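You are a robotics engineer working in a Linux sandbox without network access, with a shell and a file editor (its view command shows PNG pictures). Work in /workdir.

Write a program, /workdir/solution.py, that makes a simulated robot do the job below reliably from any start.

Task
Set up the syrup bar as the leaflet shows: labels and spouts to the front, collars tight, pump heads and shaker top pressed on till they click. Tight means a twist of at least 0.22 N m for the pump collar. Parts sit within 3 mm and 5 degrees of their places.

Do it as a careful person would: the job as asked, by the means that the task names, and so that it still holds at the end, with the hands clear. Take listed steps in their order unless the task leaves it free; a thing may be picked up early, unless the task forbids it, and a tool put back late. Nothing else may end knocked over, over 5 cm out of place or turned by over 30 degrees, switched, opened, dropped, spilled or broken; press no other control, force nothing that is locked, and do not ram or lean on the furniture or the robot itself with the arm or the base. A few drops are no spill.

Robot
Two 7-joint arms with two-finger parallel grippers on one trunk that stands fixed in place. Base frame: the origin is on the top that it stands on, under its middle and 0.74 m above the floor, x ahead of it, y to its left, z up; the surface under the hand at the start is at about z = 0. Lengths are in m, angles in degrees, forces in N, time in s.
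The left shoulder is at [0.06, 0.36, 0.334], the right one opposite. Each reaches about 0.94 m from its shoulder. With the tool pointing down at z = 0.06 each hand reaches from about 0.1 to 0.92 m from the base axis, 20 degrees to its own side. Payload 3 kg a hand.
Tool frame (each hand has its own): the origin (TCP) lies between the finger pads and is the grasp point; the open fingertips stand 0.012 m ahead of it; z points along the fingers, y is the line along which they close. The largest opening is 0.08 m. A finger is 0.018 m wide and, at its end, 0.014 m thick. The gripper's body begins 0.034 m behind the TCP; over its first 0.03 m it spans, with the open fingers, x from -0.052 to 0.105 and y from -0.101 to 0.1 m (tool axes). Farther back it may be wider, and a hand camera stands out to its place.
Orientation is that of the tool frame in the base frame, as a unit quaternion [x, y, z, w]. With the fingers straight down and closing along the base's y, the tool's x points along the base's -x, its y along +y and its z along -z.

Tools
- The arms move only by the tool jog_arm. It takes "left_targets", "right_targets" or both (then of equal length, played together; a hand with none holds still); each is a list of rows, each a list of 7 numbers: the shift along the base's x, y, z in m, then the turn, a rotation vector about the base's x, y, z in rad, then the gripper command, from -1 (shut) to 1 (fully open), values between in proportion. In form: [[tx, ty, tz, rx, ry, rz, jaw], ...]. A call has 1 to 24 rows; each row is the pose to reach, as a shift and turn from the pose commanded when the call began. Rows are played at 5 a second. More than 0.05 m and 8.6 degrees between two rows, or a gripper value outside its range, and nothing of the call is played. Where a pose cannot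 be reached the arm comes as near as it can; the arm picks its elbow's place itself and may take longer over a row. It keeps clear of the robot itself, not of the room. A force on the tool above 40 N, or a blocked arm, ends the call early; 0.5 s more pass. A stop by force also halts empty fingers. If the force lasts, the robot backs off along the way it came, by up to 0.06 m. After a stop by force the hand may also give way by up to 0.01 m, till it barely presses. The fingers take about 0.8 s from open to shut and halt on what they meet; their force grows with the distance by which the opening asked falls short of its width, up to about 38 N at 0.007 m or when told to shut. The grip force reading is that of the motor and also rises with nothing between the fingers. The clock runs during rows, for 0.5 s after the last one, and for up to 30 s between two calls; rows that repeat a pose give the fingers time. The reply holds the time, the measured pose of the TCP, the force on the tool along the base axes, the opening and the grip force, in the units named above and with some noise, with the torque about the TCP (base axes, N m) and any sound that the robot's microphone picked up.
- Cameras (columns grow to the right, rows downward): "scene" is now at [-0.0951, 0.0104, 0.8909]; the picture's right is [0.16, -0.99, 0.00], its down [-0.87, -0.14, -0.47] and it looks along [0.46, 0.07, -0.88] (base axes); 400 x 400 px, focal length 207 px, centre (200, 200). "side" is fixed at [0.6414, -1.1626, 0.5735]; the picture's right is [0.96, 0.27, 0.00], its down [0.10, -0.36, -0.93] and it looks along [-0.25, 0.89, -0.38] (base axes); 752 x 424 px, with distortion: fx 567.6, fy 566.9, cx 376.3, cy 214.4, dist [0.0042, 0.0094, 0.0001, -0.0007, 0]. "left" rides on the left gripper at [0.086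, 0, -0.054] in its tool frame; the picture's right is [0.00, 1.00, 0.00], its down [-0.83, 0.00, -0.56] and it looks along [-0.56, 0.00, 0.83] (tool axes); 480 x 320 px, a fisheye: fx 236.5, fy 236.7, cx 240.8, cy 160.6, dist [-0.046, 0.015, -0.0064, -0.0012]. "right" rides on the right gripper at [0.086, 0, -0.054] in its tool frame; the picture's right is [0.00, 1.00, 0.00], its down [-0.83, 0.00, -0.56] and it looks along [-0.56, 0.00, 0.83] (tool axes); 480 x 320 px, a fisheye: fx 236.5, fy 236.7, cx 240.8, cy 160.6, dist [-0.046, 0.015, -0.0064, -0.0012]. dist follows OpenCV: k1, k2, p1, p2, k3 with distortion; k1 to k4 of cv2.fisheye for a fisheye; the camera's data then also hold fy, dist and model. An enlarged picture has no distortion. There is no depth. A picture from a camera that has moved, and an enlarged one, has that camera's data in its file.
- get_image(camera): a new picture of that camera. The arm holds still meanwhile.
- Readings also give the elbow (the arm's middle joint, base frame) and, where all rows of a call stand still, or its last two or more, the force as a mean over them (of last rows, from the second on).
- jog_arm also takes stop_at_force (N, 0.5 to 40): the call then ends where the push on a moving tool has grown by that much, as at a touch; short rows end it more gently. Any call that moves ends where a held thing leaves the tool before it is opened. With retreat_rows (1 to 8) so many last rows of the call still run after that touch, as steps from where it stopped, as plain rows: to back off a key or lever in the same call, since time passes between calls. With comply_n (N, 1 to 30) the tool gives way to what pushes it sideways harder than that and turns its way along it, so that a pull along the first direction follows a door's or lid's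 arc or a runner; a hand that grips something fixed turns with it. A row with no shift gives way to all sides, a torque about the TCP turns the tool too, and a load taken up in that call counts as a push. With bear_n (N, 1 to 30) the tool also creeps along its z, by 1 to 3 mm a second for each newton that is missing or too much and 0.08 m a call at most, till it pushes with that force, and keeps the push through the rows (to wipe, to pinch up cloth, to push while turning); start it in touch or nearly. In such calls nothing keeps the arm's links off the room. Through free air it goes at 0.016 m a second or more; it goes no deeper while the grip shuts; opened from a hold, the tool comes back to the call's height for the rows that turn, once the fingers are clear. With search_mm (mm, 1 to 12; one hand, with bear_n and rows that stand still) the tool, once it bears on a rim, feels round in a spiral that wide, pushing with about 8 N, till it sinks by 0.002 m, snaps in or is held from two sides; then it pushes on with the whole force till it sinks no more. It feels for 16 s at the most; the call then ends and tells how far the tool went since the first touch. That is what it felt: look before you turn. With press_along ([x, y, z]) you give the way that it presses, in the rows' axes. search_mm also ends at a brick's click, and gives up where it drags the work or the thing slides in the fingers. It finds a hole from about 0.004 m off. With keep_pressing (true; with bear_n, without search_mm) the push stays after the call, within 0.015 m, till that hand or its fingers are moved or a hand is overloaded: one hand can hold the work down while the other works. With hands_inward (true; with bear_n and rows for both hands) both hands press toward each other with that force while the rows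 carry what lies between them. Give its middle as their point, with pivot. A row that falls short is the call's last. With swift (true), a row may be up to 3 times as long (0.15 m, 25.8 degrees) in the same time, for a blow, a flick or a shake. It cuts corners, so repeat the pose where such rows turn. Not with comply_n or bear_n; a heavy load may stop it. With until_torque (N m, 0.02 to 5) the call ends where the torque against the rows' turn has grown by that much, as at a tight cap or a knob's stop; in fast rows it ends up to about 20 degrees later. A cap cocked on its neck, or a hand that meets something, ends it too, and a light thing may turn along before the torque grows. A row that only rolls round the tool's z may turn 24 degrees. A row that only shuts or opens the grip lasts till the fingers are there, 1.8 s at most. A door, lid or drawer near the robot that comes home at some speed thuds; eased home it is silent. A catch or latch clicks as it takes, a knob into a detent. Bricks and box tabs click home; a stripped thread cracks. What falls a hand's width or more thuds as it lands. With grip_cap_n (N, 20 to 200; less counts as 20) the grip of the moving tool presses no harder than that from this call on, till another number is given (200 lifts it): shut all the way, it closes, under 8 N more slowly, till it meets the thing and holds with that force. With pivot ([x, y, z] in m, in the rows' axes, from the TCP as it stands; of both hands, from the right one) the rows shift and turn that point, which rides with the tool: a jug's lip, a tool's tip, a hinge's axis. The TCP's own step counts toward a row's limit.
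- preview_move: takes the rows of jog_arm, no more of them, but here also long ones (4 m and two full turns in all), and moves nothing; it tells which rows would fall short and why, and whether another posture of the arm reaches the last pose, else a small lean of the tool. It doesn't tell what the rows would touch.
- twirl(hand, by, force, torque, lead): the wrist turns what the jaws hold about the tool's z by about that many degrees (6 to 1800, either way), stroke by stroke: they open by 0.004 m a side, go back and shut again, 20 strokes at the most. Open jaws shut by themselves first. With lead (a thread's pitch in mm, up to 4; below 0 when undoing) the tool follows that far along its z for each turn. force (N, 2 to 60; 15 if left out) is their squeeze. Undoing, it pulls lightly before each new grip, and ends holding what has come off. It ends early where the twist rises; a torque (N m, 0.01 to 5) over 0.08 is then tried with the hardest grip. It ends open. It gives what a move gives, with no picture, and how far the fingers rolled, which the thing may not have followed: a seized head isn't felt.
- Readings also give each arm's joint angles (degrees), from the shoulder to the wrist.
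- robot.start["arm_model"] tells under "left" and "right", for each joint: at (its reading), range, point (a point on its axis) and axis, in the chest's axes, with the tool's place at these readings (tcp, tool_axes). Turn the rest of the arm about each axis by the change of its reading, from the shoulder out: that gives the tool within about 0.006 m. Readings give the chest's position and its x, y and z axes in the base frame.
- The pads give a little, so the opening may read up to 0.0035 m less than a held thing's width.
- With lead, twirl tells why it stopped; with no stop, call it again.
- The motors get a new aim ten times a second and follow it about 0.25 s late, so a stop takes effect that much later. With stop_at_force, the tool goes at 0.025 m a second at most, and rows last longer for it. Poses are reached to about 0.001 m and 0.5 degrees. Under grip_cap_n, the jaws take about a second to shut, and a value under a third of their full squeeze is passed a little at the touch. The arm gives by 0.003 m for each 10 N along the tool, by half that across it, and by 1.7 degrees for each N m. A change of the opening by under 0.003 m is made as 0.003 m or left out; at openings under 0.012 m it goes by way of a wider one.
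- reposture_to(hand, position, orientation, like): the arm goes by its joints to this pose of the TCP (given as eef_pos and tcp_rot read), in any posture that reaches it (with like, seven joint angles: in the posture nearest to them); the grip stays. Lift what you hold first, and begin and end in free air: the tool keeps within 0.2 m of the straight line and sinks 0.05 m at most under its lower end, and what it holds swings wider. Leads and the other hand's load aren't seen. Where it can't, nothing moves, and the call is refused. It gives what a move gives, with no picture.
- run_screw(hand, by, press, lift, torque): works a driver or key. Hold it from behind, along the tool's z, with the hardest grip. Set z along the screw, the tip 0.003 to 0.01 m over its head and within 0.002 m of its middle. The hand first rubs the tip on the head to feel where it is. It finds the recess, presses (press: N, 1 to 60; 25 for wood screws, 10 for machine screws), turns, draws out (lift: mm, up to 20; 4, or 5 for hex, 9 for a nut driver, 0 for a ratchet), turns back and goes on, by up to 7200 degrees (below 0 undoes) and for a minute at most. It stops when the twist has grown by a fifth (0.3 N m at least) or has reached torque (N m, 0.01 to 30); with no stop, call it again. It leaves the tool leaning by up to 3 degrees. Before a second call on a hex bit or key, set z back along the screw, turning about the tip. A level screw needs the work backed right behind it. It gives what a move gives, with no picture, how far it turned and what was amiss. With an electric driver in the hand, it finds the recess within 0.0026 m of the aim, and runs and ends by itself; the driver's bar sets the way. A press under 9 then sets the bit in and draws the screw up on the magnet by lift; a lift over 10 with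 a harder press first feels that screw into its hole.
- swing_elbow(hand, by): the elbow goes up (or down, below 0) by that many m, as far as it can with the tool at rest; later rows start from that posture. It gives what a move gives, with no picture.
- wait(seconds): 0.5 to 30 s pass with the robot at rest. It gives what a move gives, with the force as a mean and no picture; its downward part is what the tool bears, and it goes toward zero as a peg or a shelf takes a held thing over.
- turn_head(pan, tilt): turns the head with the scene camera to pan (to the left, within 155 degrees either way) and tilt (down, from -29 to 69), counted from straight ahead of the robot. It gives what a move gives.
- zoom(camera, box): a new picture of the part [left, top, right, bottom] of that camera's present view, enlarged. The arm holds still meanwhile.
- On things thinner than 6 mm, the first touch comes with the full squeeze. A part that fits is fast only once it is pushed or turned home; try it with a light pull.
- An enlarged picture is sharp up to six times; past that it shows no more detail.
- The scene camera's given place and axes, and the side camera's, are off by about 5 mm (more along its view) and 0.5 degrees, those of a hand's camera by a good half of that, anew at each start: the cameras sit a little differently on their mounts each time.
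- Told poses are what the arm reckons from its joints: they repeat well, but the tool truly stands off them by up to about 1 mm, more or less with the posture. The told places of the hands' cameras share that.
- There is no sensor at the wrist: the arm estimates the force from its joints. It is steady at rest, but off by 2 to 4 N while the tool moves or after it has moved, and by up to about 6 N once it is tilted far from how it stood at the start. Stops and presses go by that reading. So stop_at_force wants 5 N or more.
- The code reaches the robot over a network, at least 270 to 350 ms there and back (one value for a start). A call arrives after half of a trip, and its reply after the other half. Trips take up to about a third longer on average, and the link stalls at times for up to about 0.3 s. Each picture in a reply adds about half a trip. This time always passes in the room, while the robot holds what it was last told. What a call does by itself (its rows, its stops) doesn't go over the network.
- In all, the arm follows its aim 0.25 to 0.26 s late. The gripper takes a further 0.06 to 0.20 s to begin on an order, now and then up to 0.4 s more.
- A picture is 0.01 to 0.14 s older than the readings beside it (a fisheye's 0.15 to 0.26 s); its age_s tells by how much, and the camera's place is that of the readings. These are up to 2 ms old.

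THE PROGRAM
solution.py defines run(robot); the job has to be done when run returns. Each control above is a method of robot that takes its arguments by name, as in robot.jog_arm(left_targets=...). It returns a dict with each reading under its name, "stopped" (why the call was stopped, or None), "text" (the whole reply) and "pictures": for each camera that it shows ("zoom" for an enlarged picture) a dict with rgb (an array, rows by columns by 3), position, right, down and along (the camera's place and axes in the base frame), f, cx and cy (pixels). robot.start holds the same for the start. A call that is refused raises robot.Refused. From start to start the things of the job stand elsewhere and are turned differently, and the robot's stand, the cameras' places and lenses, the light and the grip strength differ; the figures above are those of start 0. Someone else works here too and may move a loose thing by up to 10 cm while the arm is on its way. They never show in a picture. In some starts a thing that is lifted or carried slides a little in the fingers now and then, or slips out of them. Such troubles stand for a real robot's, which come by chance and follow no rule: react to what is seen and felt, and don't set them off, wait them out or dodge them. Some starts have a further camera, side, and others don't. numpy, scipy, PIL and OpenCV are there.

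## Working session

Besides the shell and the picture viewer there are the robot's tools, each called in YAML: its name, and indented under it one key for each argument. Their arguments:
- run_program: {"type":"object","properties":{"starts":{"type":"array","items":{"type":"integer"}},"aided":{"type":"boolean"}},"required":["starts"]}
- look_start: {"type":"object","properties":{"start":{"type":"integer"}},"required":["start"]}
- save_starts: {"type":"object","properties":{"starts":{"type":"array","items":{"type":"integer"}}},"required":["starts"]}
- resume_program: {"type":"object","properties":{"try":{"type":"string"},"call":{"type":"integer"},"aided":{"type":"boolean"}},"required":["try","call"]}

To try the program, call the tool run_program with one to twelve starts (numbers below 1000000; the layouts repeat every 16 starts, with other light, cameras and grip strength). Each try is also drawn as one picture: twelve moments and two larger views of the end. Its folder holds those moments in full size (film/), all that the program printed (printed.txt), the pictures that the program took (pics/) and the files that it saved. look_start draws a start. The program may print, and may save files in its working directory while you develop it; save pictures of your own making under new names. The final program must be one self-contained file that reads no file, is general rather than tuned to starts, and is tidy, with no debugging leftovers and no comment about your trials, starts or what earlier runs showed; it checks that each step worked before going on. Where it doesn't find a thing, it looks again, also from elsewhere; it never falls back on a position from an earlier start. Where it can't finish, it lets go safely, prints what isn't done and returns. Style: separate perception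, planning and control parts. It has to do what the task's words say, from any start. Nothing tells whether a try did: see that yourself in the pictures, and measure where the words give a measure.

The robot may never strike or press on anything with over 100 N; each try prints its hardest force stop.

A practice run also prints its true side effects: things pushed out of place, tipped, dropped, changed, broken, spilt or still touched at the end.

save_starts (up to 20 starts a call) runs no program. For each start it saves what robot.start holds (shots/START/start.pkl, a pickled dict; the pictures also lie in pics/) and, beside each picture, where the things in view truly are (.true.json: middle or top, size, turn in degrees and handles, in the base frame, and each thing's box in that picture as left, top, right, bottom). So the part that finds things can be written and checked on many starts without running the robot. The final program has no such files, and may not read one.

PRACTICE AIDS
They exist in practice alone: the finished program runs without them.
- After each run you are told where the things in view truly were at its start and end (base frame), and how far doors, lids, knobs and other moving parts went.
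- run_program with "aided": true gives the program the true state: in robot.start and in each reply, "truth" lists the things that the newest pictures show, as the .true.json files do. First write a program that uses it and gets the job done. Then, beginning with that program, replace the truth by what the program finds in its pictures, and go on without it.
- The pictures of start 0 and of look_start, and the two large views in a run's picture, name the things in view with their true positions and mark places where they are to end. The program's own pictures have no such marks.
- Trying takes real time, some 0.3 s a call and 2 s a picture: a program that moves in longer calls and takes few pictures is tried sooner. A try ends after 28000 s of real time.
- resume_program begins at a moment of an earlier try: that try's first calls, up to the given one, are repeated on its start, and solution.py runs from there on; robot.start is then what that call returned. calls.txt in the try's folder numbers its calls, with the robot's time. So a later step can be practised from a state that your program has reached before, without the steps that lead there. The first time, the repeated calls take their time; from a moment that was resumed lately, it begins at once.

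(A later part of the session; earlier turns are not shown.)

run_program:
  starts: [96,97,100,101,102,103,104,105,106,107,110,111]
  aided: true

```text
start 96: the program crashed; ended at 3 s after 1 calls; force stops 0; side effects: none; picture: runs/026_start96/film.png
truly, at the start (base frame, m): syrup stand middle [0.432, 0.036, 0.022], turned -90.0 degrees; drip trough middle [0.323, 0.05, 0.01], turned -90.0 degrees; cake batter syrup flask middle [0.605, 0.294, 0.068], turned 87.0 degrees; pump middle [0.488, -0.253, 0.084], turned -92.0 degrees; chocolate syrup flask middle [0.335, 0.304, 0.068], turned 155.0 degrees; pump middle [0.487, -0.305, 0.084], turned -92.0 degrees; raspberry syrup flask middle [0.313, 0.541, 0.068], turned 54.0 degrees; pump middle [0.485, -0.357, 0.084], turned -92.0 degrees; mint syrup flask middle [0.101, 0.201, 0.068], turned -18.0 degrees; pump middle [0.483, -0.409, 0.084], turned -92.0 degrees; sprinkle shaker middle [0.417, 0.443, 0.034], turned -180.0 degrees; pump collar middle [0.208, -0.178, 0.009], turned -122.0 degrees; pump head middle [0.353, -0.217, 0.011], turned -10.0 degrees; pump collar middle [0.259, -0.303, 0.009], turned -68.0 degrees; pump head middle [0.384, -0.378, 0.011], turned 140.0 degrees; pump collar middle [0.179, -0.299, 0.009], turned -75.0 degrees
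truly, at the end (base frame, m): syrup stand middle [0.432, 0.036, 0.022], turned -90.0 degrees; drip trough middle [0.323, 0.05, 0.01], turned -90.0 degrees; cake batter syrup flask middle [0.605, 0.294, 0.068], turned 87.0 degrees; pump middle [0.488, -0.253, 0.084], turned -92.0 degrees; chocolate syrup flask middle [0.335, 0.304, 0.068], turned 155.0 degrees; pump middle [0.487, -0.305, 0.084], turned -92.0 degrees; raspberry syrup flask middle [0.313, 0.541, 0.068], turned 54.0 degrees; pump middle [0.485, -0.357, 0.084], turned -92.0 degrees; mint syrup flask middle [0.101, 0.201, 0.068], turned -18.0 degrees; pump middle [0.483, -0.409, 0.084], turned -92.0 degrees; sprinkle shaker middle [0.417, 0.443, 0.034], turned -180.0 degrees; pump collar middle [0.208, -0.178, 0.009], turned -122.0 degrees; pump head middle [0.353, -0.217, 0.011], turned -10.0 degrees; pump collar middle [0.259, -0.303, 0.009], turned -68.0 degrees; pump head middle [0.384, -0.378, 0.011], turned 140.0 degrees; pump collar middle [0.179, -0.299, 0.009], turned -75.0 degrees
e 2235, in print
    log('!!', *a)
    ~~~^^^^^^^^^^
  File "solution.py", line 2168, in log
    def log(*a): print(*a, file=_LOG, flush=True)
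                 ~~~~~^^^^^^^^^^^^^^^^^^^^^^^^^^^
  File "solution.py", line 2235, in print
    log('!!', *a)
    ~~~^^^^^^^^^^
  File "solution.py", line 2168, in log
    def log(*a): print(*a, file=_LOG, flush=True)
                 ~~~~~^^^^^^^^^^^^^^^^^^^^^^^^^^^
  File "solution.py", line 2235, in print
    log('!!', *a)
    ~~~^^^^^^^^^^
  File "solution.py", line 2168, in log
    def log(*a): print(*a, file=_LOG, flush=True)
                 ~~~~~^^^^^^^^^^^^^^^^^^^^^^^^^^^
  File "solution.py", line 2235, in print
    log('!!', *a)
    ~~~^^^^^^^^^^
  File "solution.py", line 2168, in log
    def log(*a): print(*a, file=_LOG, flush=True)
                 ~~~~~^^^^^^^^^^^^^^^^^^^^^^^^^^^
  File "solution.py", line 2235, in print
    log('!!', *a)
    ~~~^^^^^^^^^^
  File "solution.py", line 2168, in log
    def log(*a): print(*a, file=_LOG, flush=True)
                 ~~~~~^^^^^^^^^^^^^^^^^^^^^^^^^^^
  File "solution.py", line 2235, in print
    log('!!', *a)
    ~~~^^^^^^^^^^
  File "solution.py", line 2168, in log
    def log(*a): print(*a, file=_LOG, flush=True)
                 ~~~~~^^^^^^^^^^^^^^^^^^^^^^^^^^^
  File "solution.py", line 2235, in print
    log('!!', *a)
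    ~~~^^^^^^^^^^
  File "solution.py", line 2168, in log
    def log(*a): print(*a, file=_LOG, flush=True)
                 ~~~~~^^^^^^^^^^^^^^^^^^^^^^^^^^^
  File "solution.py", line 2235, in print
    log('!!', *a)
    ~~~^^^^^^^^^^
  File "solution.py", line 2168, in log
    def log(*a): print(*a, file=_LOG, flush=True)
                 ~~~~~^^^^^^^^^^^^^^^^^^^^^^^^^^^
  File "solution.py", line 2235, in print
    log('!!', *a)
    ~~~^^^^^^^^^^
  File "solution.py", line 2168, in log
    def log(*a): print(*a, file=_LOG, flush=True)
                 ~~~~~^^^^^^^^^^^^^^^^^^^^^^^^^^^
  File "solution.py", line 2235, in print
    log('!!', *a)
    ~~~^^^^^^^^^^
  File "solution.py", line 2168, in log
    def log(*a): print(*a, file=_LOG, flush=True)
                 ~~~~~^^^^^^^^^^^^^^^^^^^^^^^^^^^
  File "solution.py", line 2235, in print
    log('!!', *a)
    ~~~^^^^^^^^^^
  File "solution.py", line 2168, in log
    def log(*a): print(*a, file=_LOG, flush=True)
                 ~~~~~^^^^^^^^^^^^^^^^^^^^^^^^^^^
  File "solution.py", line 2235, in print
    log('!!', *a)
    ~~~^^^^^^^^^^
RecursionError: maximum recursion depth exceeded

start 97: the program crashed; ended at 4 s after 1 calls; force stops 0; side effects: none; picture: runs/026_start97/film.png
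truly, at the start (base frame, m): syrup stand middle [0.387, -0.157, 0.022], turned -89.0 degrees; drip trough middle [0.269, -0.099, 0.01], turned -87.0 degrees; cake batter syrup flask middle [0.112, 0.227, 0.068], turned -179.0 degrees; pump middle [0.536, -0.434, 0.084], turned -119.0 degrees; chocolate syrup flask middle [0.483, 0.3, 0.068], turned 24.0 degrees; pump middle [0.511, -0.48, 0.084], turned -119.0 degrees; raspberry syrup flask middle [0.478, 0.111, 0.068], turned -178.0 degrees; pump middle [0.486, -0.525, 0.084], turned -119.0 degrees; mint syrup flask middle [0.19, -0.003, 0.068], turned -14.0 degrees; pump middle [0.461, -0.571, 0.084], turned -119.0 degrees; sprinkle shaker middle [0.235, 0.3, 0.034], turned 130.0 degrees; pump collar middle [0.19, -0.337, 0.009], turned -99.0 degrees; pump head middle [0.335, -0.4, 0.011], turned 70.0 degrees; pump collar middle [0.241, -0.42, 0.009], turned -69.0 degrees; pump head middle [0.365, -0.509, 0.011], turned 27.0 degrees; pump collar middle [0.169, -0.524, 0.009], turned 147.0 degrees
truly, at the end (base frame, m): syrup stand middle [0.387, -0.157, 0.022], turned -89.0 degrees; drip trough middle [0.269, -0.099, 0.01], turned -87.0 degrees; cake batter syrup flask middle [0.112, 0.227, 0.068], turned -179.0 degrees; pump middle [0.536, -0.434, 0.084], turned -119.0 degrees; chocolate syrup flask middle [0.483, 0.3, 0.068], turned 24.0 degrees; pump middle [0.511, -0.48, 0.084], turned -119.0 degrees; raspberry syrup flask middle [0.478, 0.111, 0.068], turned -178.0 degrees; pump middle [0.486, -0.525, 0.084], turned -119.0 degrees; mint syrup flask middle [0.19, -0.003, 0.068], turned -14.0 degrees; pump middle [0.461, -0.571, 0.084], turned -119.0 degrees; sprinkle shaker middle [0.235, 0.3, 0.034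], turned 130.0 degrees; pump collar middle [0.19, -0.337, 0.009], turned -99.0 degrees; pump head middle [0.335, -0.4, 0.011], turned 70.0 degrees; pump collar middle [0.241, -0.42, 0.009], turned -69.0 degrees; pump head middle [0.365, -0.509, 0.011], turned 27.0 degrees; pump collar middle [0.169, -0.524, 0.009], turned 147.0 degrees
e 2235, in print
    log('!!', *a)
    ~~~^^^^^^^^^^
  File "solution.py", line 2168, in log
    def log(*a): print(*a, file=_LOG, flush=True)
                 ~~~~~^^^^^^^^^^^^^^^^^^^^^^^^^^^
  File "solution.py", line 2235, in print
    log('!!', *a)
    ~~~^^^^^^^^^^
  File "solution.py", line 2168, in log
    def log(*a): print(*a, file=_LOG, flush=True)
                 ~~~~~^^^^^^^^^^^^^^^^^^^^^^^^^^^
  File "solution.py", line 2235, in print
    log('!!', *a)
    ~~~^^^^^^^^^^
  File "solution.py", line 2168, in log
    def log(*a): print(*a, file=_LOG, flush=True)
                 ~~~~~^^^^^^^^^^^^^^^^^^^^^^^^^^^
  File "solution.py", line 2235, in print
    log('!!', *a)
    ~~~^^^^^^^^^^
  File "solution.py", line 2168, in log
    def log(*a): print(*a, file=_LOG, flush=True)
                 ~~~~~^^^^^^^^^^^^^^^^^^^^^^^^^^^
  File "solution.py", line 2235, in print
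    log('!!', *a)
    ~~~^^^^^^^^^^
  File "solution.py", line 2168, in log
    def log(*a): print(*a, file=_LOG, flush=True)
                 ~~~~~^^^^^^^^^^^^^^^^^^^^^^^^^^^
  File "solution.py", line 2235, in print
    log('!!', *a)
    ~~~^^^^^^^^^^
  File "solution.py", line 2168, in log
    def log(*a): print(*a, file=_LOG, flush=True)
                 ~~~~~^^^^^^^^^^^^^^^^^^^^^^^^^^^
  File "solution.py", line 2235, in print
    log('!!', *a)
    ~~~^^^^^^^^^^
  File "solution.py", line 2168, in log
    def log(*a): print(*a, file=_LOG, flush=True)
                 ~~~~~^^^^^^^^^^^^^^^^^^^^^^^^^^^
  File "solution.py", line 2235, in print
    log('!!', *a)
    ~~~^^^^^^^^^^
  File "solution.py", line 2168, in log
    def log(*a): print(*a, file=_LOG, flush=True)
                 ~~~~~^^^^^^^^^^^^^^^^^^^^^^^^^^^
  File "solution.py", line 2235, in print
    log('!!', *a)
    ~~~^^^^^^^^^^
  File "solution.py", line 2168, in log
    def log(*a): print(*a, file=_LOG, flush=True)
                 ~~~~~^^^^^^^^^^^^^^^^^^^^^^^^^^^
  File "solution.py", line 2235, in print
    log('!!', *a)
    ~~~^^^^^^^^^^
  File "solution.py", line 2168, in log
    def log(*a): print(*a, file=_LOG, flush=True)
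                 ~~~~~^^^^^^^^^^^^^^^^^^^^^^^^^^^
  File "solution.py", line 2235, in print
    log('!!', *a)
    ~~~^^^^^^^^^^
  File "solution.py", line 2168, in log
    def log(*a): print(*a, file=_LOG, flush=True)
                 ~~~~~^^^^^^^^^^^^^^^^^^^^^^^^^^^
  File "solution.py", line 2235, in print
    log('!!', *a)
    ~~~^^^^^^^^^^
RecursionError: maximum recursion depth exceeded

start 100: the program crashed; ended at 3 s after 1 calls; force stops 0; side effects: none; picture: runs/026_start100/film.png
truly, at the start (base frame, m): syrup stand middle [0.435, -0.06, 0.022], turned -92.0 degrees; drip trough middle [0.296, -0.017, 0.01], turned -93.0 degrees; cake batter syrup flask middle [0.456, 0.334, 0.068], turned 88.0 degrees; pump middle [0.469, -0.329, 0.084], turned -96.0 degrees; chocolate syrup flask middle [0.494, 0.224, 0.068], turned -153.0 degrees; pump middle [0.463, -0.381, 0.084], turned -96.0 degrees; raspberry syrup flask middle [0.5, 0.438, 0.068], turned -49.0 degrees; pump middle [0.458, -0.433, 0.084], turned -96.0 degrees; mint syrup flask middle [0.343, 0.293, 0.068], turned 107.0 degrees; pump middle [0.453, -0.484, 0.084], turned -96.0 degrees; sprinkle shaker middle [0.327, 0.408, 0.034], turned -61.0 degrees; pump collar middle [0.185, -0.288, 0.009], turned -116.0 degrees; pump head middle [0.351, -0.298, 0.011], turned 111.0 degrees; pump collar middle [0.248, -0.316, 0.009], turned -99.0 degrees; pump head middle [0.355, -0.383, 0.011], turned 33.0 degrees; pump collar middle [0.206, -0.429, 0.009], turned -69.0 degrees
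truly, at the end (base frame, m): syrup stand middle [0.435, -0.06, 0.022], turned -92.0 degrees; drip trough middle [0.296, -0.017, 0.01], turned -93.0 degrees; cake batter syrup flask middle [0.456, 0.334, 0.068], turned 88.0 degrees; pump middle [0.469, -0.329, 0.084], turned -96.0 degrees; chocolate syrup flask middle [0.494, 0.224, 0.068], turned -153.0 degrees; pump middle [0.463, -0.381, 0.084], turned -96.0 degrees; raspberry syrup flask middle [0.5, 0.438, 0.068], turned -49.0 degrees; pump middle [0.458, -0.433, 0.084], turned -96.0 degrees; mint syrup flask middle [0.343, 0.293, 0.068], turned 107.0 degrees; pump middle [0.453, -0.484, 0.084], turned -96.0 degrees; sprinkle shaker middle [0.327, 0.408, 0.034], turned -61.0 degrees; pump collar middle [0.185, -0.288, 0.009], turned -116.0 degrees; pump head middle [0.351, -0.298, 0.011], turned 111.0 degrees; pump collar middle [0.248, -0.316, 0.009], turned -99.0 degrees; pump head middle [0.355, -0.383, 0.011], turned 33.0 degrees; pump collar middle [0.206, -0.429, 0.009], turned -69.0 degrees
e 2235, in print
    log('!!', *a)
    ~~~^^^^^^^^^^
  File "solution.py", line 2168, in log
    def log(*a): print(*a, file=_LOG, flush=True)
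                 ~~~~~^^^^^^^^^^^^^^^^^^^^^^^^^^^
  File "solution.py", line 2235, in print
    log('!!', *a)
    ~~~^^^^^^^^^^
  File "solution.py", line 2168, in log
    def log(*a): print(*a, file=_LOG, flush=True)
                 ~~~~~^^^^^^^^^^^^^^^^^^^^^^^^^^^
  File "solution.py", line 2235, in print
    log('!!', *a)
    ~~~^^^^^^^^^^
  File "solution.py", line 2168, in log
    def log(*a): print(*a, file=_LOG, flush=True)
                 ~~~~~^^^^^^^^^^^^^^^^^^^^^^^^^^^
  File "solution.py", line 2235, in print
    log('!!', *a)
    ~~~^^^^^^^^^^
  File "solution.py", line 2168, in log
    def log(*a): print(*a, file=_LOG, flush=True)
                 ~~~~~^^^^^^^^^^^^^^^^^^^^^^^^^^^
  File "solution.py", line 2235, in print
    log('!!', *a)
    ~~~^^^^^^^^^^
  File "solution.py", line 2168, in log
    def log(*a): print(*a, file=_LOG, flush=True)
                 ~~~~~^^^^^^^^^^^^^^^^^^^^^^^^^^^
  File "solution.py", line 2235, in print
    log('!!', *a)
    ~~~^^^^^^^^^^
  File "solution.py", line 2168, in log
    def log(*a): print(*a, file=_LOG, flush=True)
                 ~~~~~^^^^^^^^^^^^^^^^^^^^^^^^^^^
  File "solution.py", line 2235, in print
    log('!!', *a)
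    ~~~^^^^^^^^^^
  File "solution.py", line 2168, in log
    def log(*a): print(*a, file=_LOG, flush=True)
                 ~~~~~^^^^^^^^^^^^^^^^^^^^^^^^^^^
  File "solution.py", line 2235, in print
    log('!!', *a)
    ~~~^^^^^^^^^^
  File "solution.py", line 2168, in log
    def log(*a): print(*a, file=_LOG, flush=True)
                 ~~~~~^^^^^^^^^^^^^^^^^^^^^^^^^^^
  File "solution.py", line 2235, in print
    log('!!', *a)
    ~~~^^^^^^^^^^
  File "solution.py", line 2168, in log
    def log(*a): print(*a, file=_LOG, flush=True)
                 ~~~~~^^^^^^^^^^^^^^^^^^^^^^^^^^^
  File "solution.py", line 2235, in print
    log('!!', *a)
    ~~~^^^^^^^^^^
  File "solution.py", line 2168, in log
    def log(*a): print(*a, file=_LOG, flush=True)
                 ~~~~~^^^^^^^^^^^^^^^^^^^^^^^^^^^
  File "solution.py", line 2235, in print
    log('!!', *a)
    ~~~^^^^^^^^^^
  File "solution.py", line 2168, in log
    def log(*a): print(*a, file=_LOG, flush=True)
                 ~~~~~^^^^^^^^^^^^^^^^^^^^^^^^^^^
  File "solution.py", line 2235, in print
    log('!!', *a)
    ~~~^^^^^^^^^^
RecursionError: maximum recursion depth exceeded

start 101: the program crashed; ended at 3 s after 1 calls; force stops 0; side effects: none; picture: runs/026_start101/film.png
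truly, at the start (base frame, m): syrup stand middle [0.38, -0.05, 0.022], turned -89.0 degrees; drip trough middle [0.508, 0.028, 0.01], turned -99.0 degrees; cake batter syrup flask middle [0.436, 0.245, 0.068], turned -175.0 degrees; pump middle [0.482, -0.354, 0.084], turned -105.0 degrees; chocolate syrup flask middle [0.506, 0.471, 0.068], turned 173.0 degrees; pump middle [0.469, -0.404, 0.084], turned -105.0 degrees; raspberry syrup flask middle [0.498, 0.348, 0.068], turned -135.0 degrees; pump middle [0.455, -0.455, 0.084], turned -105.0 degrees; mint syrup flask middle [0.208, 0.011, 0.068], turned 123.0 degrees; pump middle [0.442, -0.505, 0.084], turned -105.0 degrees; sprinkle shaker middle [0.229, 0.412, 0.034], turned -48.0 degrees; pump collar middle [0.168, -0.248, 0.009], turned 109.0 degrees; pump head middle [0.328, -0.306, 0.011], turned -11.0 degrees; pump collar middle [0.227, -0.219, 0.009], turned -91.0 degrees; pump head middle [0.349, -0.4, 0.011], turned -20.0 degrees; pump collar middle [0.232, -0.449, 0.009], turned -94.0 degrees
truly, at the end (base frame, m): syrup stand middle [0.38, -0.05, 0.022], turned -89.0 degrees; drip trough middle [0.508, 0.028, 0.01], turned -99.0 degrees; cake batter syrup flask middle [0.436, 0.245, 0.068], turned -175.0 degrees; pump middle [0.482, -0.354, 0.084], turned -105.0 degrees; chocolate syrup flask middle [0.506, 0.471, 0.068], turned 173.0 degrees; pump middle [0.469, -0.404, 0.084], turned -105.0 degrees; raspberry syrup flask middle [0.498, 0.348, 0.068], turned -135.0 degrees; pump middle [0.455, -0.455, 0.084], turned -105.0 degrees; mint syrup flask middle [0.208, 0.011, 0.068], turned 123.0 degrees; pump middle [0.442, -0.505, 0.084], turned -105.0 degrees; sprinkle shaker middle [0.229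, 0.412, 0.034], turned -48.0 degrees; pump collar middle [0.168, -0.248, 0.009], turned 109.0 degrees; pump head middle [0.328, -0.306, 0.011], turned -11.0 degrees; pump collar middle [0.227, -0.219, 0.009], turned -91.0 degrees; pump head middle [0.349, -0.4, 0.011], turned -20.0 degrees; pump collar middle [0.232, -0.449, 0.009], turned -94.0 degrees
e 2235, in print
    log('!!', *a)
    ~~~^^^^^^^^^^
  File "solution.py", line 2168, in log
    def log(*a): print(*a, file=_LOG, flush=True)
                 ~~~~~^^^^^^^^^^^^^^^^^^^^^^^^^^^
  File "solution.py", line 2235, in print
    log('!!', *a)
    ~~~^^^^^^^^^^
  File "solution.py", line 2168, in log
    def log(*a): print(*a, file=_LOG, flush=True)
                 ~~~~~^^^^^^^^^^^^^^^^^^^^^^^^^^^
  File "solution.py", line 2235, in print
    log('!!', *a)
    ~~~^^^^^^^^^^
  File "solution.py", line 2168, in log
    def log(*a): print(*a, file=_LOG, flush=True)
                 ~~~~~^^^^^^^^^^^^^^^^^^^^^^^^^^^
  File "solution.py", line 2235, in print
    log('!!', *a)
    ~~~^^^^^^^^^^
  File "solution.py", line 2168, in log
    def log(*a): print(*a, file=_LOG, flush=True)
                 ~~~~~^^^^^^^^^^^^^^^^^^^^^^^^^^^
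  File "solution.py", line 2235, in print
    log('!!', *a)
    ~~~^^^^^^^^^^
  File "solution.py", line 2168, in log
    def log(*a): print(*a, file=_LOG, flush=True)
                 ~~~~~^^^^^^^^^^^^^^^^^^^^^^^^^^^
  File "solution.py", line 2235, in print
    log('!!', *a)
    ~~~^^^^^^^^^^
  File "solution.py", line 2168, in log
    def log(*a): print(*a, file=_LOG, flush=True)
                 ~~~~~^^^^^^^^^^^^^^^^^^^^^^^^^^^
  File "solution.py", line 2235, in print
    log('!!', *a)
    ~~~^^^^^^^^^^
  File "solution.py", line 2168, in log
    def log(*a): print(*a, file=_LOG, flush=True)
                 ~~~~~^^^^^^^^^^^^^^^^^^^^^^^^^^^
  File "solution.py", line 2235, in print
    log('!!', *a)
    ~~~^^^^^^^^^^
  File "solution.py", line 2168, in log
    def log(*a): print(*a, file=_LOG, flush=True)
                 ~~~~~^^^^^^^^^^^^^^^^^^^^^^^^^^^
  File "solution.py", line 2235, in print
    log('!!', *a)
    ~~~^^^^^^^^^^
  File "solution.py", line 2168, in log
    def log(*a): print(*a, file=_LOG, flush=True)
                 ~~~~~^^^^^^^^^^^^^^^^^^^^^^^^^^^
  File "solution.py", line 2235, in print
    log('!!', *a)
    ~~~^^^^^^^^^^
  File "solution.py", line 2168, in log
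    def log(*a): print(*a, file=_LOG, flush=True)
                 ~~~~~^^^^^^^^^^^^^^^^^^^^^^^^^^^
  File "solution.py", line 2235, in print
    log('!!', *a)
    ~~~^^^^^^^^^^
  File "solution.py", line 2168, in log
    def log(*a): print(*a, file=_LOG, flush=True)
                 ~~~~~^^^^^^^^^^^^^^^^^^^^^^^^^^^
  File "solution.py", line 2235, in print
    log('!!', *a)
    ~~~^^^^^^^^^^
RecursionError: maximum recursion depth exceeded

start 102: the program crashed; ended at 4 s after 1 calls; force stops 0; side effects: none; picture: runs/026_start102/film.png
truly, at the start (base frame, m): syrup stand middle [0.367, -0.011, 0.022], turned -87.0 degrees; drip trough middle [0.174, -0.002, 0.01], turned 54.0 degrees; cake batter syrup flask middle [0.355, 0.255, 0.068], turned -160.0 degrees; pump middle [0.416, -0.355, 0.084], turned -62.0 degrees; chocolate syrup flask middle [0.583, 0.41, 0.068], turned -24.0 degrees; pump middle [0.441, -0.401, 0.084], turned -62.0 degrees; raspberry syrup flask middle [0.489, 0.021, 0.068], turned 53.0 degrees; pump middle [0.465, -0.447, 0.084], turned -62.0 degrees; mint syrup flask middle [0.513, 0.26, 0.068], turned -8.0 degrees; pump middle [0.49, -0.493, 0.084], turned -62.0 degrees; sprinkle shaker middle [0.346, 0.335, 0.034], turned -76.0 degrees; pump collar middle [0.136, -0.214, 0.009], turned 123.0 degrees; pump head middle [0.311, -0.269, 0.011], turned -3.0 degrees; pump collar middle [0.223, -0.34, 0.009], turned -136.0 degrees; pump head middle [0.328, -0.381, 0.011], turned -6.0 degrees; pump collar middle [0.227, -0.413, 0.009], turned -62.0 degrees
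truly, at the end (base frame, m): syrup stand middle [0.367, -0.011, 0.022], turned -87.0 degrees; drip trough middle [0.174, -0.002, 0.01], turned 54.0 degrees; cake batter syrup flask middle [0.355, 0.255, 0.068], turned -160.0 degrees; pump middle [0.416, -0.355, 0.084], turned -62.0 degrees; chocolate syrup flask middle [0.583, 0.41, 0.068], turned -24.0 degrees; pump middle [0.441, -0.401, 0.084], turned -62.0 degrees; raspberry syrup flask middle [0.489, 0.021, 0.068], turned 53.0 degrees; pump middle [0.465, -0.447, 0.084], turned -62.0 degrees; mint syrup flask middle [0.513, 0.26, 0.068], turned -8.0 degrees; pump middle [0.49, -0.493, 0.084], turned -62.0 degrees; sprinkle shaker middle [0.346, 0.335, 0.034], turned -76.0 degrees; pump collar middle [0.136, -0.214, 0.009], turned 123.0 degrees; pump head middle [0.311, -0.269, 0.011], turned -3.0 degrees; pump collar middle [0.223, -0.34, 0.009], turned -136.0 degrees; pump head middle [0.328, -0.381, 0.011], turned -6.0 degrees; pump collar middle [0.227, -0.413, 0.009], turned -62.0 degrees
e 2235, in print
    log('!!', *a)
    ~~~^^^^^^^^^^
  File "solution.py", line 2168, in log
    def log(*a): print(*a, file=_LOG, flush=True)
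                 ~~~~~^^^^^^^^^^^^^^^^^^^^^^^^^^^
  File "solution.py", line 2235, in print
    log('!!', *a)
    ~~~^^^^^^^^^^
  File "solution.py", line 2168, in log
    def log(*a): print(*a, file=_LOG, flush=True)
                 ~~~~~^^^^^^^^^^^^^^^^^^^^^^^^^^^
  File "solution.py", line 2235, in print
    log('!!', *a)
    ~~~^^^^^^^^^^
  File "solution.py", line 2168, in log
    def log(*a): print(*a, file=_LOG, flush=True)
                 ~~~~~^^^^^^^^^^^^^^^^^^^^^^^^^^^
  File "solution.py", line 2235, in print
    log('!!', *a)
    ~~~^^^^^^^^^^
  File "solution.py", line 2168, in log
    def log(*a): print(*a, file=_LOG, flush=True)
                 ~~~~~^^^^^^^^^^^^^^^^^^^^^^^^^^^
  File "solution.py", line 2235, in print
    log('!!', *a)
    ~~~^^^^^^^^^^
  File "solution.py", line 2168, in log
    def log(*a): print(*a, file=_LOG, flush=True)
                 ~~~~~^^^^^^^^^^^^^^^^^^^^^^^^^^^
  File "solution.py", line 2235, in print
    log('!!', *a)
    ~~~^^^^^^^^^^
  File "solution.py", line 2168, in log
    def log(*a): print(*a, file=_LOG, flush=True)
                 ~~~~~^^^^^^^^^^^^^^^^^^^^^^^^^^^
  File "solution.py", line 2235, in print
    log('!!', *a)
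    ~~~^^^^^^^^^^
  File "solution.py", line 2168, in log
    def log(*a): print(*a, file=_LOG, flush=True)
                 ~~~~~^^^^^^^^^^^^^^^^^^^^^^^^^^^
  File "solution.py", line 2235, in print
    log('!!', *a)
    ~~~^^^^^^^^^^
  File "solution.py", line 2168, in log
    def log(*a): print(*a, file=_LOG, flush=True)
                 ~~~~~^^^^^^^^^^^^^^^^^^^^^^^^^^^
  File "solution.py", line 2235, in print
    log('!!', *a)
    ~~~^^^^^^^^^^
  File "solution.py", line 2168, in log
    def log(*a): print(*a, file=_LOG, flush=True)
                 ~~~~~^^^^^^^^^^^^^^^^^^^^^^^^^^^
  File "solution.py", line 2235, in print
    log('!!', *a)
    ~~~^^^^^^^^^^
  File "solution.py", line 2168, in log
    def log(*a): print(*a, file=_LOG, flush=True)
                 ~~~~~^^^^^^^^^^^^^^^^^^^^^^^^^^^
  File "solution.py", line 2235, in print
    log('!!', *a)
    ~~~^^^^^^^^^^
  File "solution.py", line 2168, in log
    def log(*a): print(*a, file=_LOG, flush=True)
                 ~~~~~^^^^^^^^^^^^^^^^^^^^^^^^^^^
  File "solution.py", line 2235, in print
    log('!!', *a)
    ~~~^^^^^^^^^^
RecursionError: maximum recursion depth exceeded

start 103: the program crashed; ended at 4 s after 1 calls; force stops 0; side effects: none; picture: runs/026_start103/film.png
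truly, at the start (base frame, m): syrup stand middle [0.389, 0.16, 0.022], turned -90.0 degrees; drip trough middle [0.179, 0.23, 0.01], turned -89.0 degrees; cake batter syrup flask middle [0.506, 0.184, 0.068], turned -155.0 degrees; pump middle [0.43, -0.134, 0.084], turned -58.0 degrees; chocolate syrup flask middle [0.274, 0.189, 0.068], turned -130.0 degrees; pump middle [0.457, -0.179, 0.084], turned -58.0 degrees; raspberry syrup flask middle [0.331, 0.42, 0.068], turned -6.0 degrees; pump middle [0.485, -0.223, 0.084], turned -58.0 degrees; mint syrup flask middle [0.193, 0.654, 0.068], turned -87.0 degrees; pump middle [0.512, -0.267, 0.084], turned -58.0 degrees; sprinkle shaker middle [0.367, 0.597, 0.034], turned -129.0 degrees; pump collar middle [0.233, -0.081, 0.009], turned -65.0 degrees; pump head middle [0.336, -0.086, 0.011], turned 5.0 degrees; pump collar middle [0.152, -0.124, 0.009], turned -118.0 degrees; pump head middle [0.322, -0.19, 0.011], turned -19.0 degrees; pump collar middle [0.196, -0.207, 0.009], turned -69.0 degrees
truly, at the end (base frame, m): syrup stand middle [0.389, 0.16, 0.022], turned -90.0 degrees; drip trough middle [0.179, 0.23, 0.01], turned -89.0 degrees; cake batter syrup flask middle [0.506, 0.184, 0.068], turned -155.0 degrees; pump middle [0.43, -0.134, 0.084], turned -58.0 degrees; chocolate syrup flask middle [0.274, 0.189, 0.068], turned -130.0 degrees; pump middle [0.457, -0.179, 0.084], turned -58.0 degrees; raspberry syrup flask middle [0.331, 0.42, 0.068], turned -6.0 degrees; pump middle [0.485, -0.223, 0.084], turned -58.0 degrees; mint syrup flask middle [0.193, 0.654, 0.068], turned -87.0 degrees; pump middle [0.512, -0.267, 0.084], turned -58.0 degrees; sprinkle shaker middle [0.367, 0.597, 0.034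], turned -129.0 degrees; pump collar middle [0.233, -0.081, 0.009], turned -65.0 degrees; pump head middle [0.336, -0.086, 0.011], turned 5.0 degrees; pump collar middle [0.152, -0.124, 0.009], turned -118.0 degrees; pump head middle [0.322, -0.19, 0.011], turned -19.0 degrees; pump collar middle [0.196, -0.207, 0.009], turned -69.0 degrees
e 2235, in print
    log('!!', *a)
    ~~~^^^^^^^^^^
  File "solution.py", line 2168, in log
    def log(*a): print(*a, file=_LOG, flush=True)
                 ~~~~~^^^^^^^^^^^^^^^^^^^^^^^^^^^
  File "solution.py", line 2235, in print
    log('!!', *a)
    ~~~^^^^^^^^^^
  File "solution.py", line 2168, in log
    def log(*a): print(*a, file=_LOG, flush=True)
                 ~~~~~^^^^^^^^^^^^^^^^^^^^^^^^^^^
  File "solution.py", line 2235, in print
    log('!!', *a)
    ~~~^^^^^^^^^^
  File "solution.py", line 2168, in log
    def log(*a): print(*a, file=_LOG, flush=True)
                 ~~~~~^^^^^^^^^^^^^^^^^^^^^^^^^^^
  File "solution.py", line 2235, in print
    log('!!', *a)
    ~~~^^^^^^^^^^
  File "solution.py", line 2168, in log
    def log(*a): print(*a, file=_LOG, flush=True)
                 ~~~~~^^^^^^^^^^^^^^^^^^^^^^^^^^^
  File "solution.py", line 2235, in print
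    log('!!', *a)
    ~~~^^^^^^^^^^
  File "solution.py", line 2168, in log
    def log(*a): print(*a, file=_LOG, flush=True)
                 ~~~~~^^^^^^^^^^^^^^^^^^^^^^^^^^^
  File "solution.py", line 2235, in print
    log('!!', *a)
    ~~~^^^^^^^^^^
  File "solution.py", line 2168, in log
    def log(*a): print(*a, file=_LOG, flush=True)
                 ~~~~~^^^^^^^^^^^^^^^^^^^^^^^^^^^
  File "solution.py", line 2235, in print
    log('!!', *a)
    ~~~^^^^^^^^^^
  File "solution.py", line 2168, in log
    def log(*a): print(*a, file=_LOG, flush=True)
                 ~~~~~^^^^^^^^^^^^^^^^^^^^^^^^^^^
  File "solution.py", line 2235, in print
    log('!!', *a)
    ~~~^^^^^^^^^^
  File "solution.py", line 2168, in log
    def log(*a): print(*a, file=_LOG, flush=True)
                 ~~~~~^^^^^^^^^^^^^^^^^^^^^^^^^^^
  File "solution.py", line 2235, in print
    log('!!', *a)
    ~~~^^^^^^^^^^
  File "solution.py", line 2168, in log
    def log(*a): print(*a, file=_LOG, flush=True)
                 ~~~~~^^^^^^^^^^^^^^^^^^^^^^^^^^^
  File "solution.py", line 2235, in print
    log('!!', *a)
    ~~~^^^^^^^^^^
  File "solution.py", line 2168, in log
    def log(*a): print(*a, file=_LOG, flush=True)
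                 ~~~~~^^^^^^^^^^^^^^^^^^^^^^^^^^^
  File "solution.py", line 2235, in print
    log('!!', *a)
    ~~~^^^^^^^^^^
  File "solution.py", line 2168, in log
    def log(*a): print(*a, file=_LOG, flush=True)
                 ~~~~~^^^^^^^^^^^^^^^^^^^^^^^^^^^
  File "solution.py", line 2235, in print
    log('!!', *a)
    ~~~^^^^^^^^^^
RecursionError: maximum recursion depth exceeded

start 104: the program crashed; ended at 3 s after 1 calls; force stops 0; side effects: none; picture: runs/026_start104/film.png
truly, at the start (base frame, m): syrup stand middle [0.414, 0.186, 0.022], turned -88.0 degrees; drip trough middle [0.205, 0.177, 0.01], turned 53.0 degrees; cake batter syrup flask middle [0.176, 0.468, 0.068], turned -122.0 degrees; pump middle [0.433, -0.099, 0.084], turned -93.0 degrees; chocolate syrup flask middle [0.357, 0.484, 0.068], turned -156.0 degrees; pump middle [0.431, -0.151, 0.084], turned -93.0 degrees; raspberry syrup flask middle [0.631, 0.452, 0.068], turned 32.0 degrees; pump middle [0.428, -0.203, 0.084], turned -93.0 degrees; mint syrup flask middle [0.528, 0.451, 0.068], turned 110.0 degrees; pump middle [0.426, -0.255, 0.084], turned -93.0 degrees; sprinkle shaker middle [0.375, 0.628, 0.034], turned -87.0 degrees; pump collar middle [0.151, -0.005, 0.009], turned -55.0 degrees; pump head middle [0.347, -0.102, 0.011], turned 13.0 degrees; pump collar middle [0.185, -0.084, 0.009], turned -36.0 degrees; pump head middle [0.345, -0.194, 0.011], turned -9.0 degrees; pump collar middle [0.137, -0.208, 0.009], turned -126.0 degrees
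truly, at the end (base frame, m): syrup stand middle [0.414, 0.186, 0.022], turned -88.0 degrees; drip trough middle [0.205, 0.177, 0.01], turned 53.0 degrees; cake batter syrup flask middle [0.176, 0.468, 0.068], turned -122.0 degrees; pump middle [0.433, -0.099, 0.084], turned -93.0 degrees; chocolate syrup flask middle [0.357, 0.484, 0.068], turned -156.0 degrees; pump middle [0.431, -0.151, 0.084], turned -93.0 degrees; raspberry syrup flask middle [0.631, 0.452, 0.068], turned 32.0 degrees; pump middle [0.428, -0.203, 0.084], turned -93.0 degrees; mint syrup flask middle [0.528, 0.451, 0.068], turned 110.0 degrees; pump middle [0.426, -0.255, 0.084], turned -93.0 degrees; sprinkle shaker middle [0.375, 0.628, 0.034], turned -87.0 degrees; pump collar middle [0.151, -0.005, 0.009], turned -55.0 degrees; pump head middle [0.347, -0.102, 0.011], turned 13.0 degrees; pump collar middle [0.185, -0.084, 0.009], turned -36.0 degrees; pump head middle [0.345, -0.194, 0.011], turned -9.0 degrees; pump collar middle [0.137, -0.208, 0.009], turned -126.0 degrees
e 2235, in print
    log('!!', *a)
    ~~~^^^^^^^^^^
  File "solution.py", line 2168, in log
    def log(*a): print(*a, file=_LOG, flush=True)
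                 ~~~~~^^^^^^^^^^^^^^^^^^^^^^^^^^^
  File "solution.py", line 2235, in print
    log('!!', *a)
    ~~~^^^^^^^^^^
  File "solution.py", line 2168, in log
    def log(*a): print(*a, file=_LOG, flush=True)
                 ~~~~~^^^^^^^^^^^^^^^^^^^^^^^^^^^
  File "solution.py", line 2235, in print
    log('!!', *a)
    ~~~^^^^^^^^^^
  File "solution.py", line 2168, in log
    def log(*a): print(*a, file=_LOG, flush=True)
                 ~~~~~^^^^^^^^^^^^^^^^^^^^^^^^^^^
  File "solution.py", line 2235, in print
    log('!!', *a)
    ~~~^^^^^^^^^^
  File "solution.py", line 2168, in log
    def log(*a): print(*a, file=_LOG, flush=True)
                 ~~~~~^^^^^^^^^^^^^^^^^^^^^^^^^^^
  File "solution.py", line 2235, in print
    log('!!', *a)
    ~~~^^^^^^^^^^
  File "solution.py", line 2168, in log
    def log(*a): print(*a, file=_LOG, flush=True)
                 ~~~~~^^^^^^^^^^^^^^^^^^^^^^^^^^^
  File "solution.py", line 2235, in print
    log('!!', *a)
    ~~~^^^^^^^^^^
  File "solution.py", line 2168, in log
    def log(*a): print(*a, file=_LOG, flush=True)
                 ~~~~~^^^^^^^^^^^^^^^^^^^^^^^^^^^
  File "solution.py", line 2235, in print
    log('!!', *a)
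    ~~~^^^^^^^^^^
  File "solution.py", line 2168, in log
    def log(*a): print(*a, file=_LOG, flush=True)
                 ~~~~~^^^^^^^^^^^^^^^^^^^^^^^^^^^
  File "solution.py", line 2235, in print
    log('!!', *a)
    ~~~^^^^^^^^^^
  File "solution.py", line 2168, in log
    def log(*a): print(*a, file=_LOG, flush=True)
                 ~~~~~^^^^^^^^^^^^^^^^^^^^^^^^^^^
  File "solution.py", line 2235, in print
    log('!!', *a)
    ~~~^^^^^^^^^^
  File "solution.py", line 2168, in log
    def log(*a): print(*a, file=_LOG, flush=True)
                 ~~~~~^^^^^^^^^^^^^^^^^^^^^^^^^^^
  File "solution.py", line 2235, in print
    log('!!', *a)
    ~~~^^^^^^^^^^
  File "solution.py", line 2168, in log
    def log(*a): print(*a, file=_LOG, flush=True)
                 ~~~~~^^^^^^^^^^^^^^^^^^^^^^^^^^^
  File "solution.py", line 2235, in print
    log('!!', *a)
    ~~~^^^^^^^^^^
  File "solution.py", line 2168, in log
    def log(*a): print(*a, file=_LOG, flush=True)
                 ~~~~~^^^^^^^^^^^^^^^^^^^^^^^^^^^
  File "solution.py", line 2235, in print
    log('!!', *a)
    ~~~^^^^^^^^^^
RecursionError: maximum recursion depth exceeded

start 105: the program crashed; ended at 3 s after 1 calls; force stops 0; side effects: none; picture: runs/026_start105/film.png
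truly, at the start (base frame, m): syrup stand middle [0.422, -0.047, 0.022], turned -95.0 degrees; drip trough middle [0.189, 0.004, 0.01], turned -136.0 degrees; cake batter syrup flask middle [0.187, 0.348, 0.068], turned -8.0 degrees; pump middle [0.48, -0.364, 0.084], turned -116.0 degrees; chocolate syrup flask middle [0.507, 0.201, 0.068], turned 85.0 degrees; pump middle [0.458, -0.41, 0.084], turned -116.0 degrees; raspberry syrup flask middle [0.485, 0.35, 0.068], turned 156.0 degrees; pump middle [0.435, -0.457, 0.084], turned -116.0 degrees; mint syrup flask middle [0.395, 0.287, 0.068], turned 138.0 degrees; pump middle [0.413, -0.504, 0.084], turned -116.0 degrees; sprinkle shaker middle [0.379, 0.421, 0.034], turned 52.0 degrees; pump collar middle [0.145, -0.218, 0.009], turned 96.0 degrees; pump head middle [0.333, -0.298, 0.011], turned 4.0 degrees; pump collar middle [0.192, -0.291, 0.009], turned -72.0 degrees; pump head middle [0.336, -0.402, 0.011], turned 2.0 degrees; pump collar middle [0.234, -0.404, 0.009], turned -103.0 degrees
truly, at the end (base frame, m): syrup stand middle [0.422, -0.047, 0.022], turned -95.0 degrees; drip trough middle [0.189, 0.004, 0.01], turned -136.0 degrees; cake batter syrup flask middle [0.187, 0.348, 0.068], turned -8.0 degrees; pump middle [0.48, -0.364, 0.084], turned -116.0 degrees; chocolate syrup flask middle [0.507, 0.201, 0.068], turned 85.0 degrees; pump middle [0.458, -0.41, 0.084], turned -116.0 degrees; raspberry syrup flask middle [0.485, 0.35, 0.068], turned 156.0 degrees; pump middle [0.435, -0.457, 0.084], turned -116.0 degrees; mint syrup flask middle [0.395, 0.287, 0.068], turned 138.0 degrees; pump middle [0.413, -0.504, 0.084], turned -116.0 degrees; sprinkle shaker middle [0.379, 0.421, 0.034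], turned 52.0 degrees; pump collar middle [0.145, -0.218, 0.009], turned 96.0 degrees; pump head middle [0.333, -0.298, 0.011], turned 4.0 degrees; pump collar middle [0.192, -0.291, 0.009], turned -72.0 degrees; pump head middle [0.336, -0.402, 0.011], turned 2.0 degrees; pump collar middle [0.234, -0.404, 0.009], turned -103.0 degrees
e 2235, in print
    log('!!', *a)
    ~~~^^^^^^^^^^
  File "solution.py", line 2168, in log
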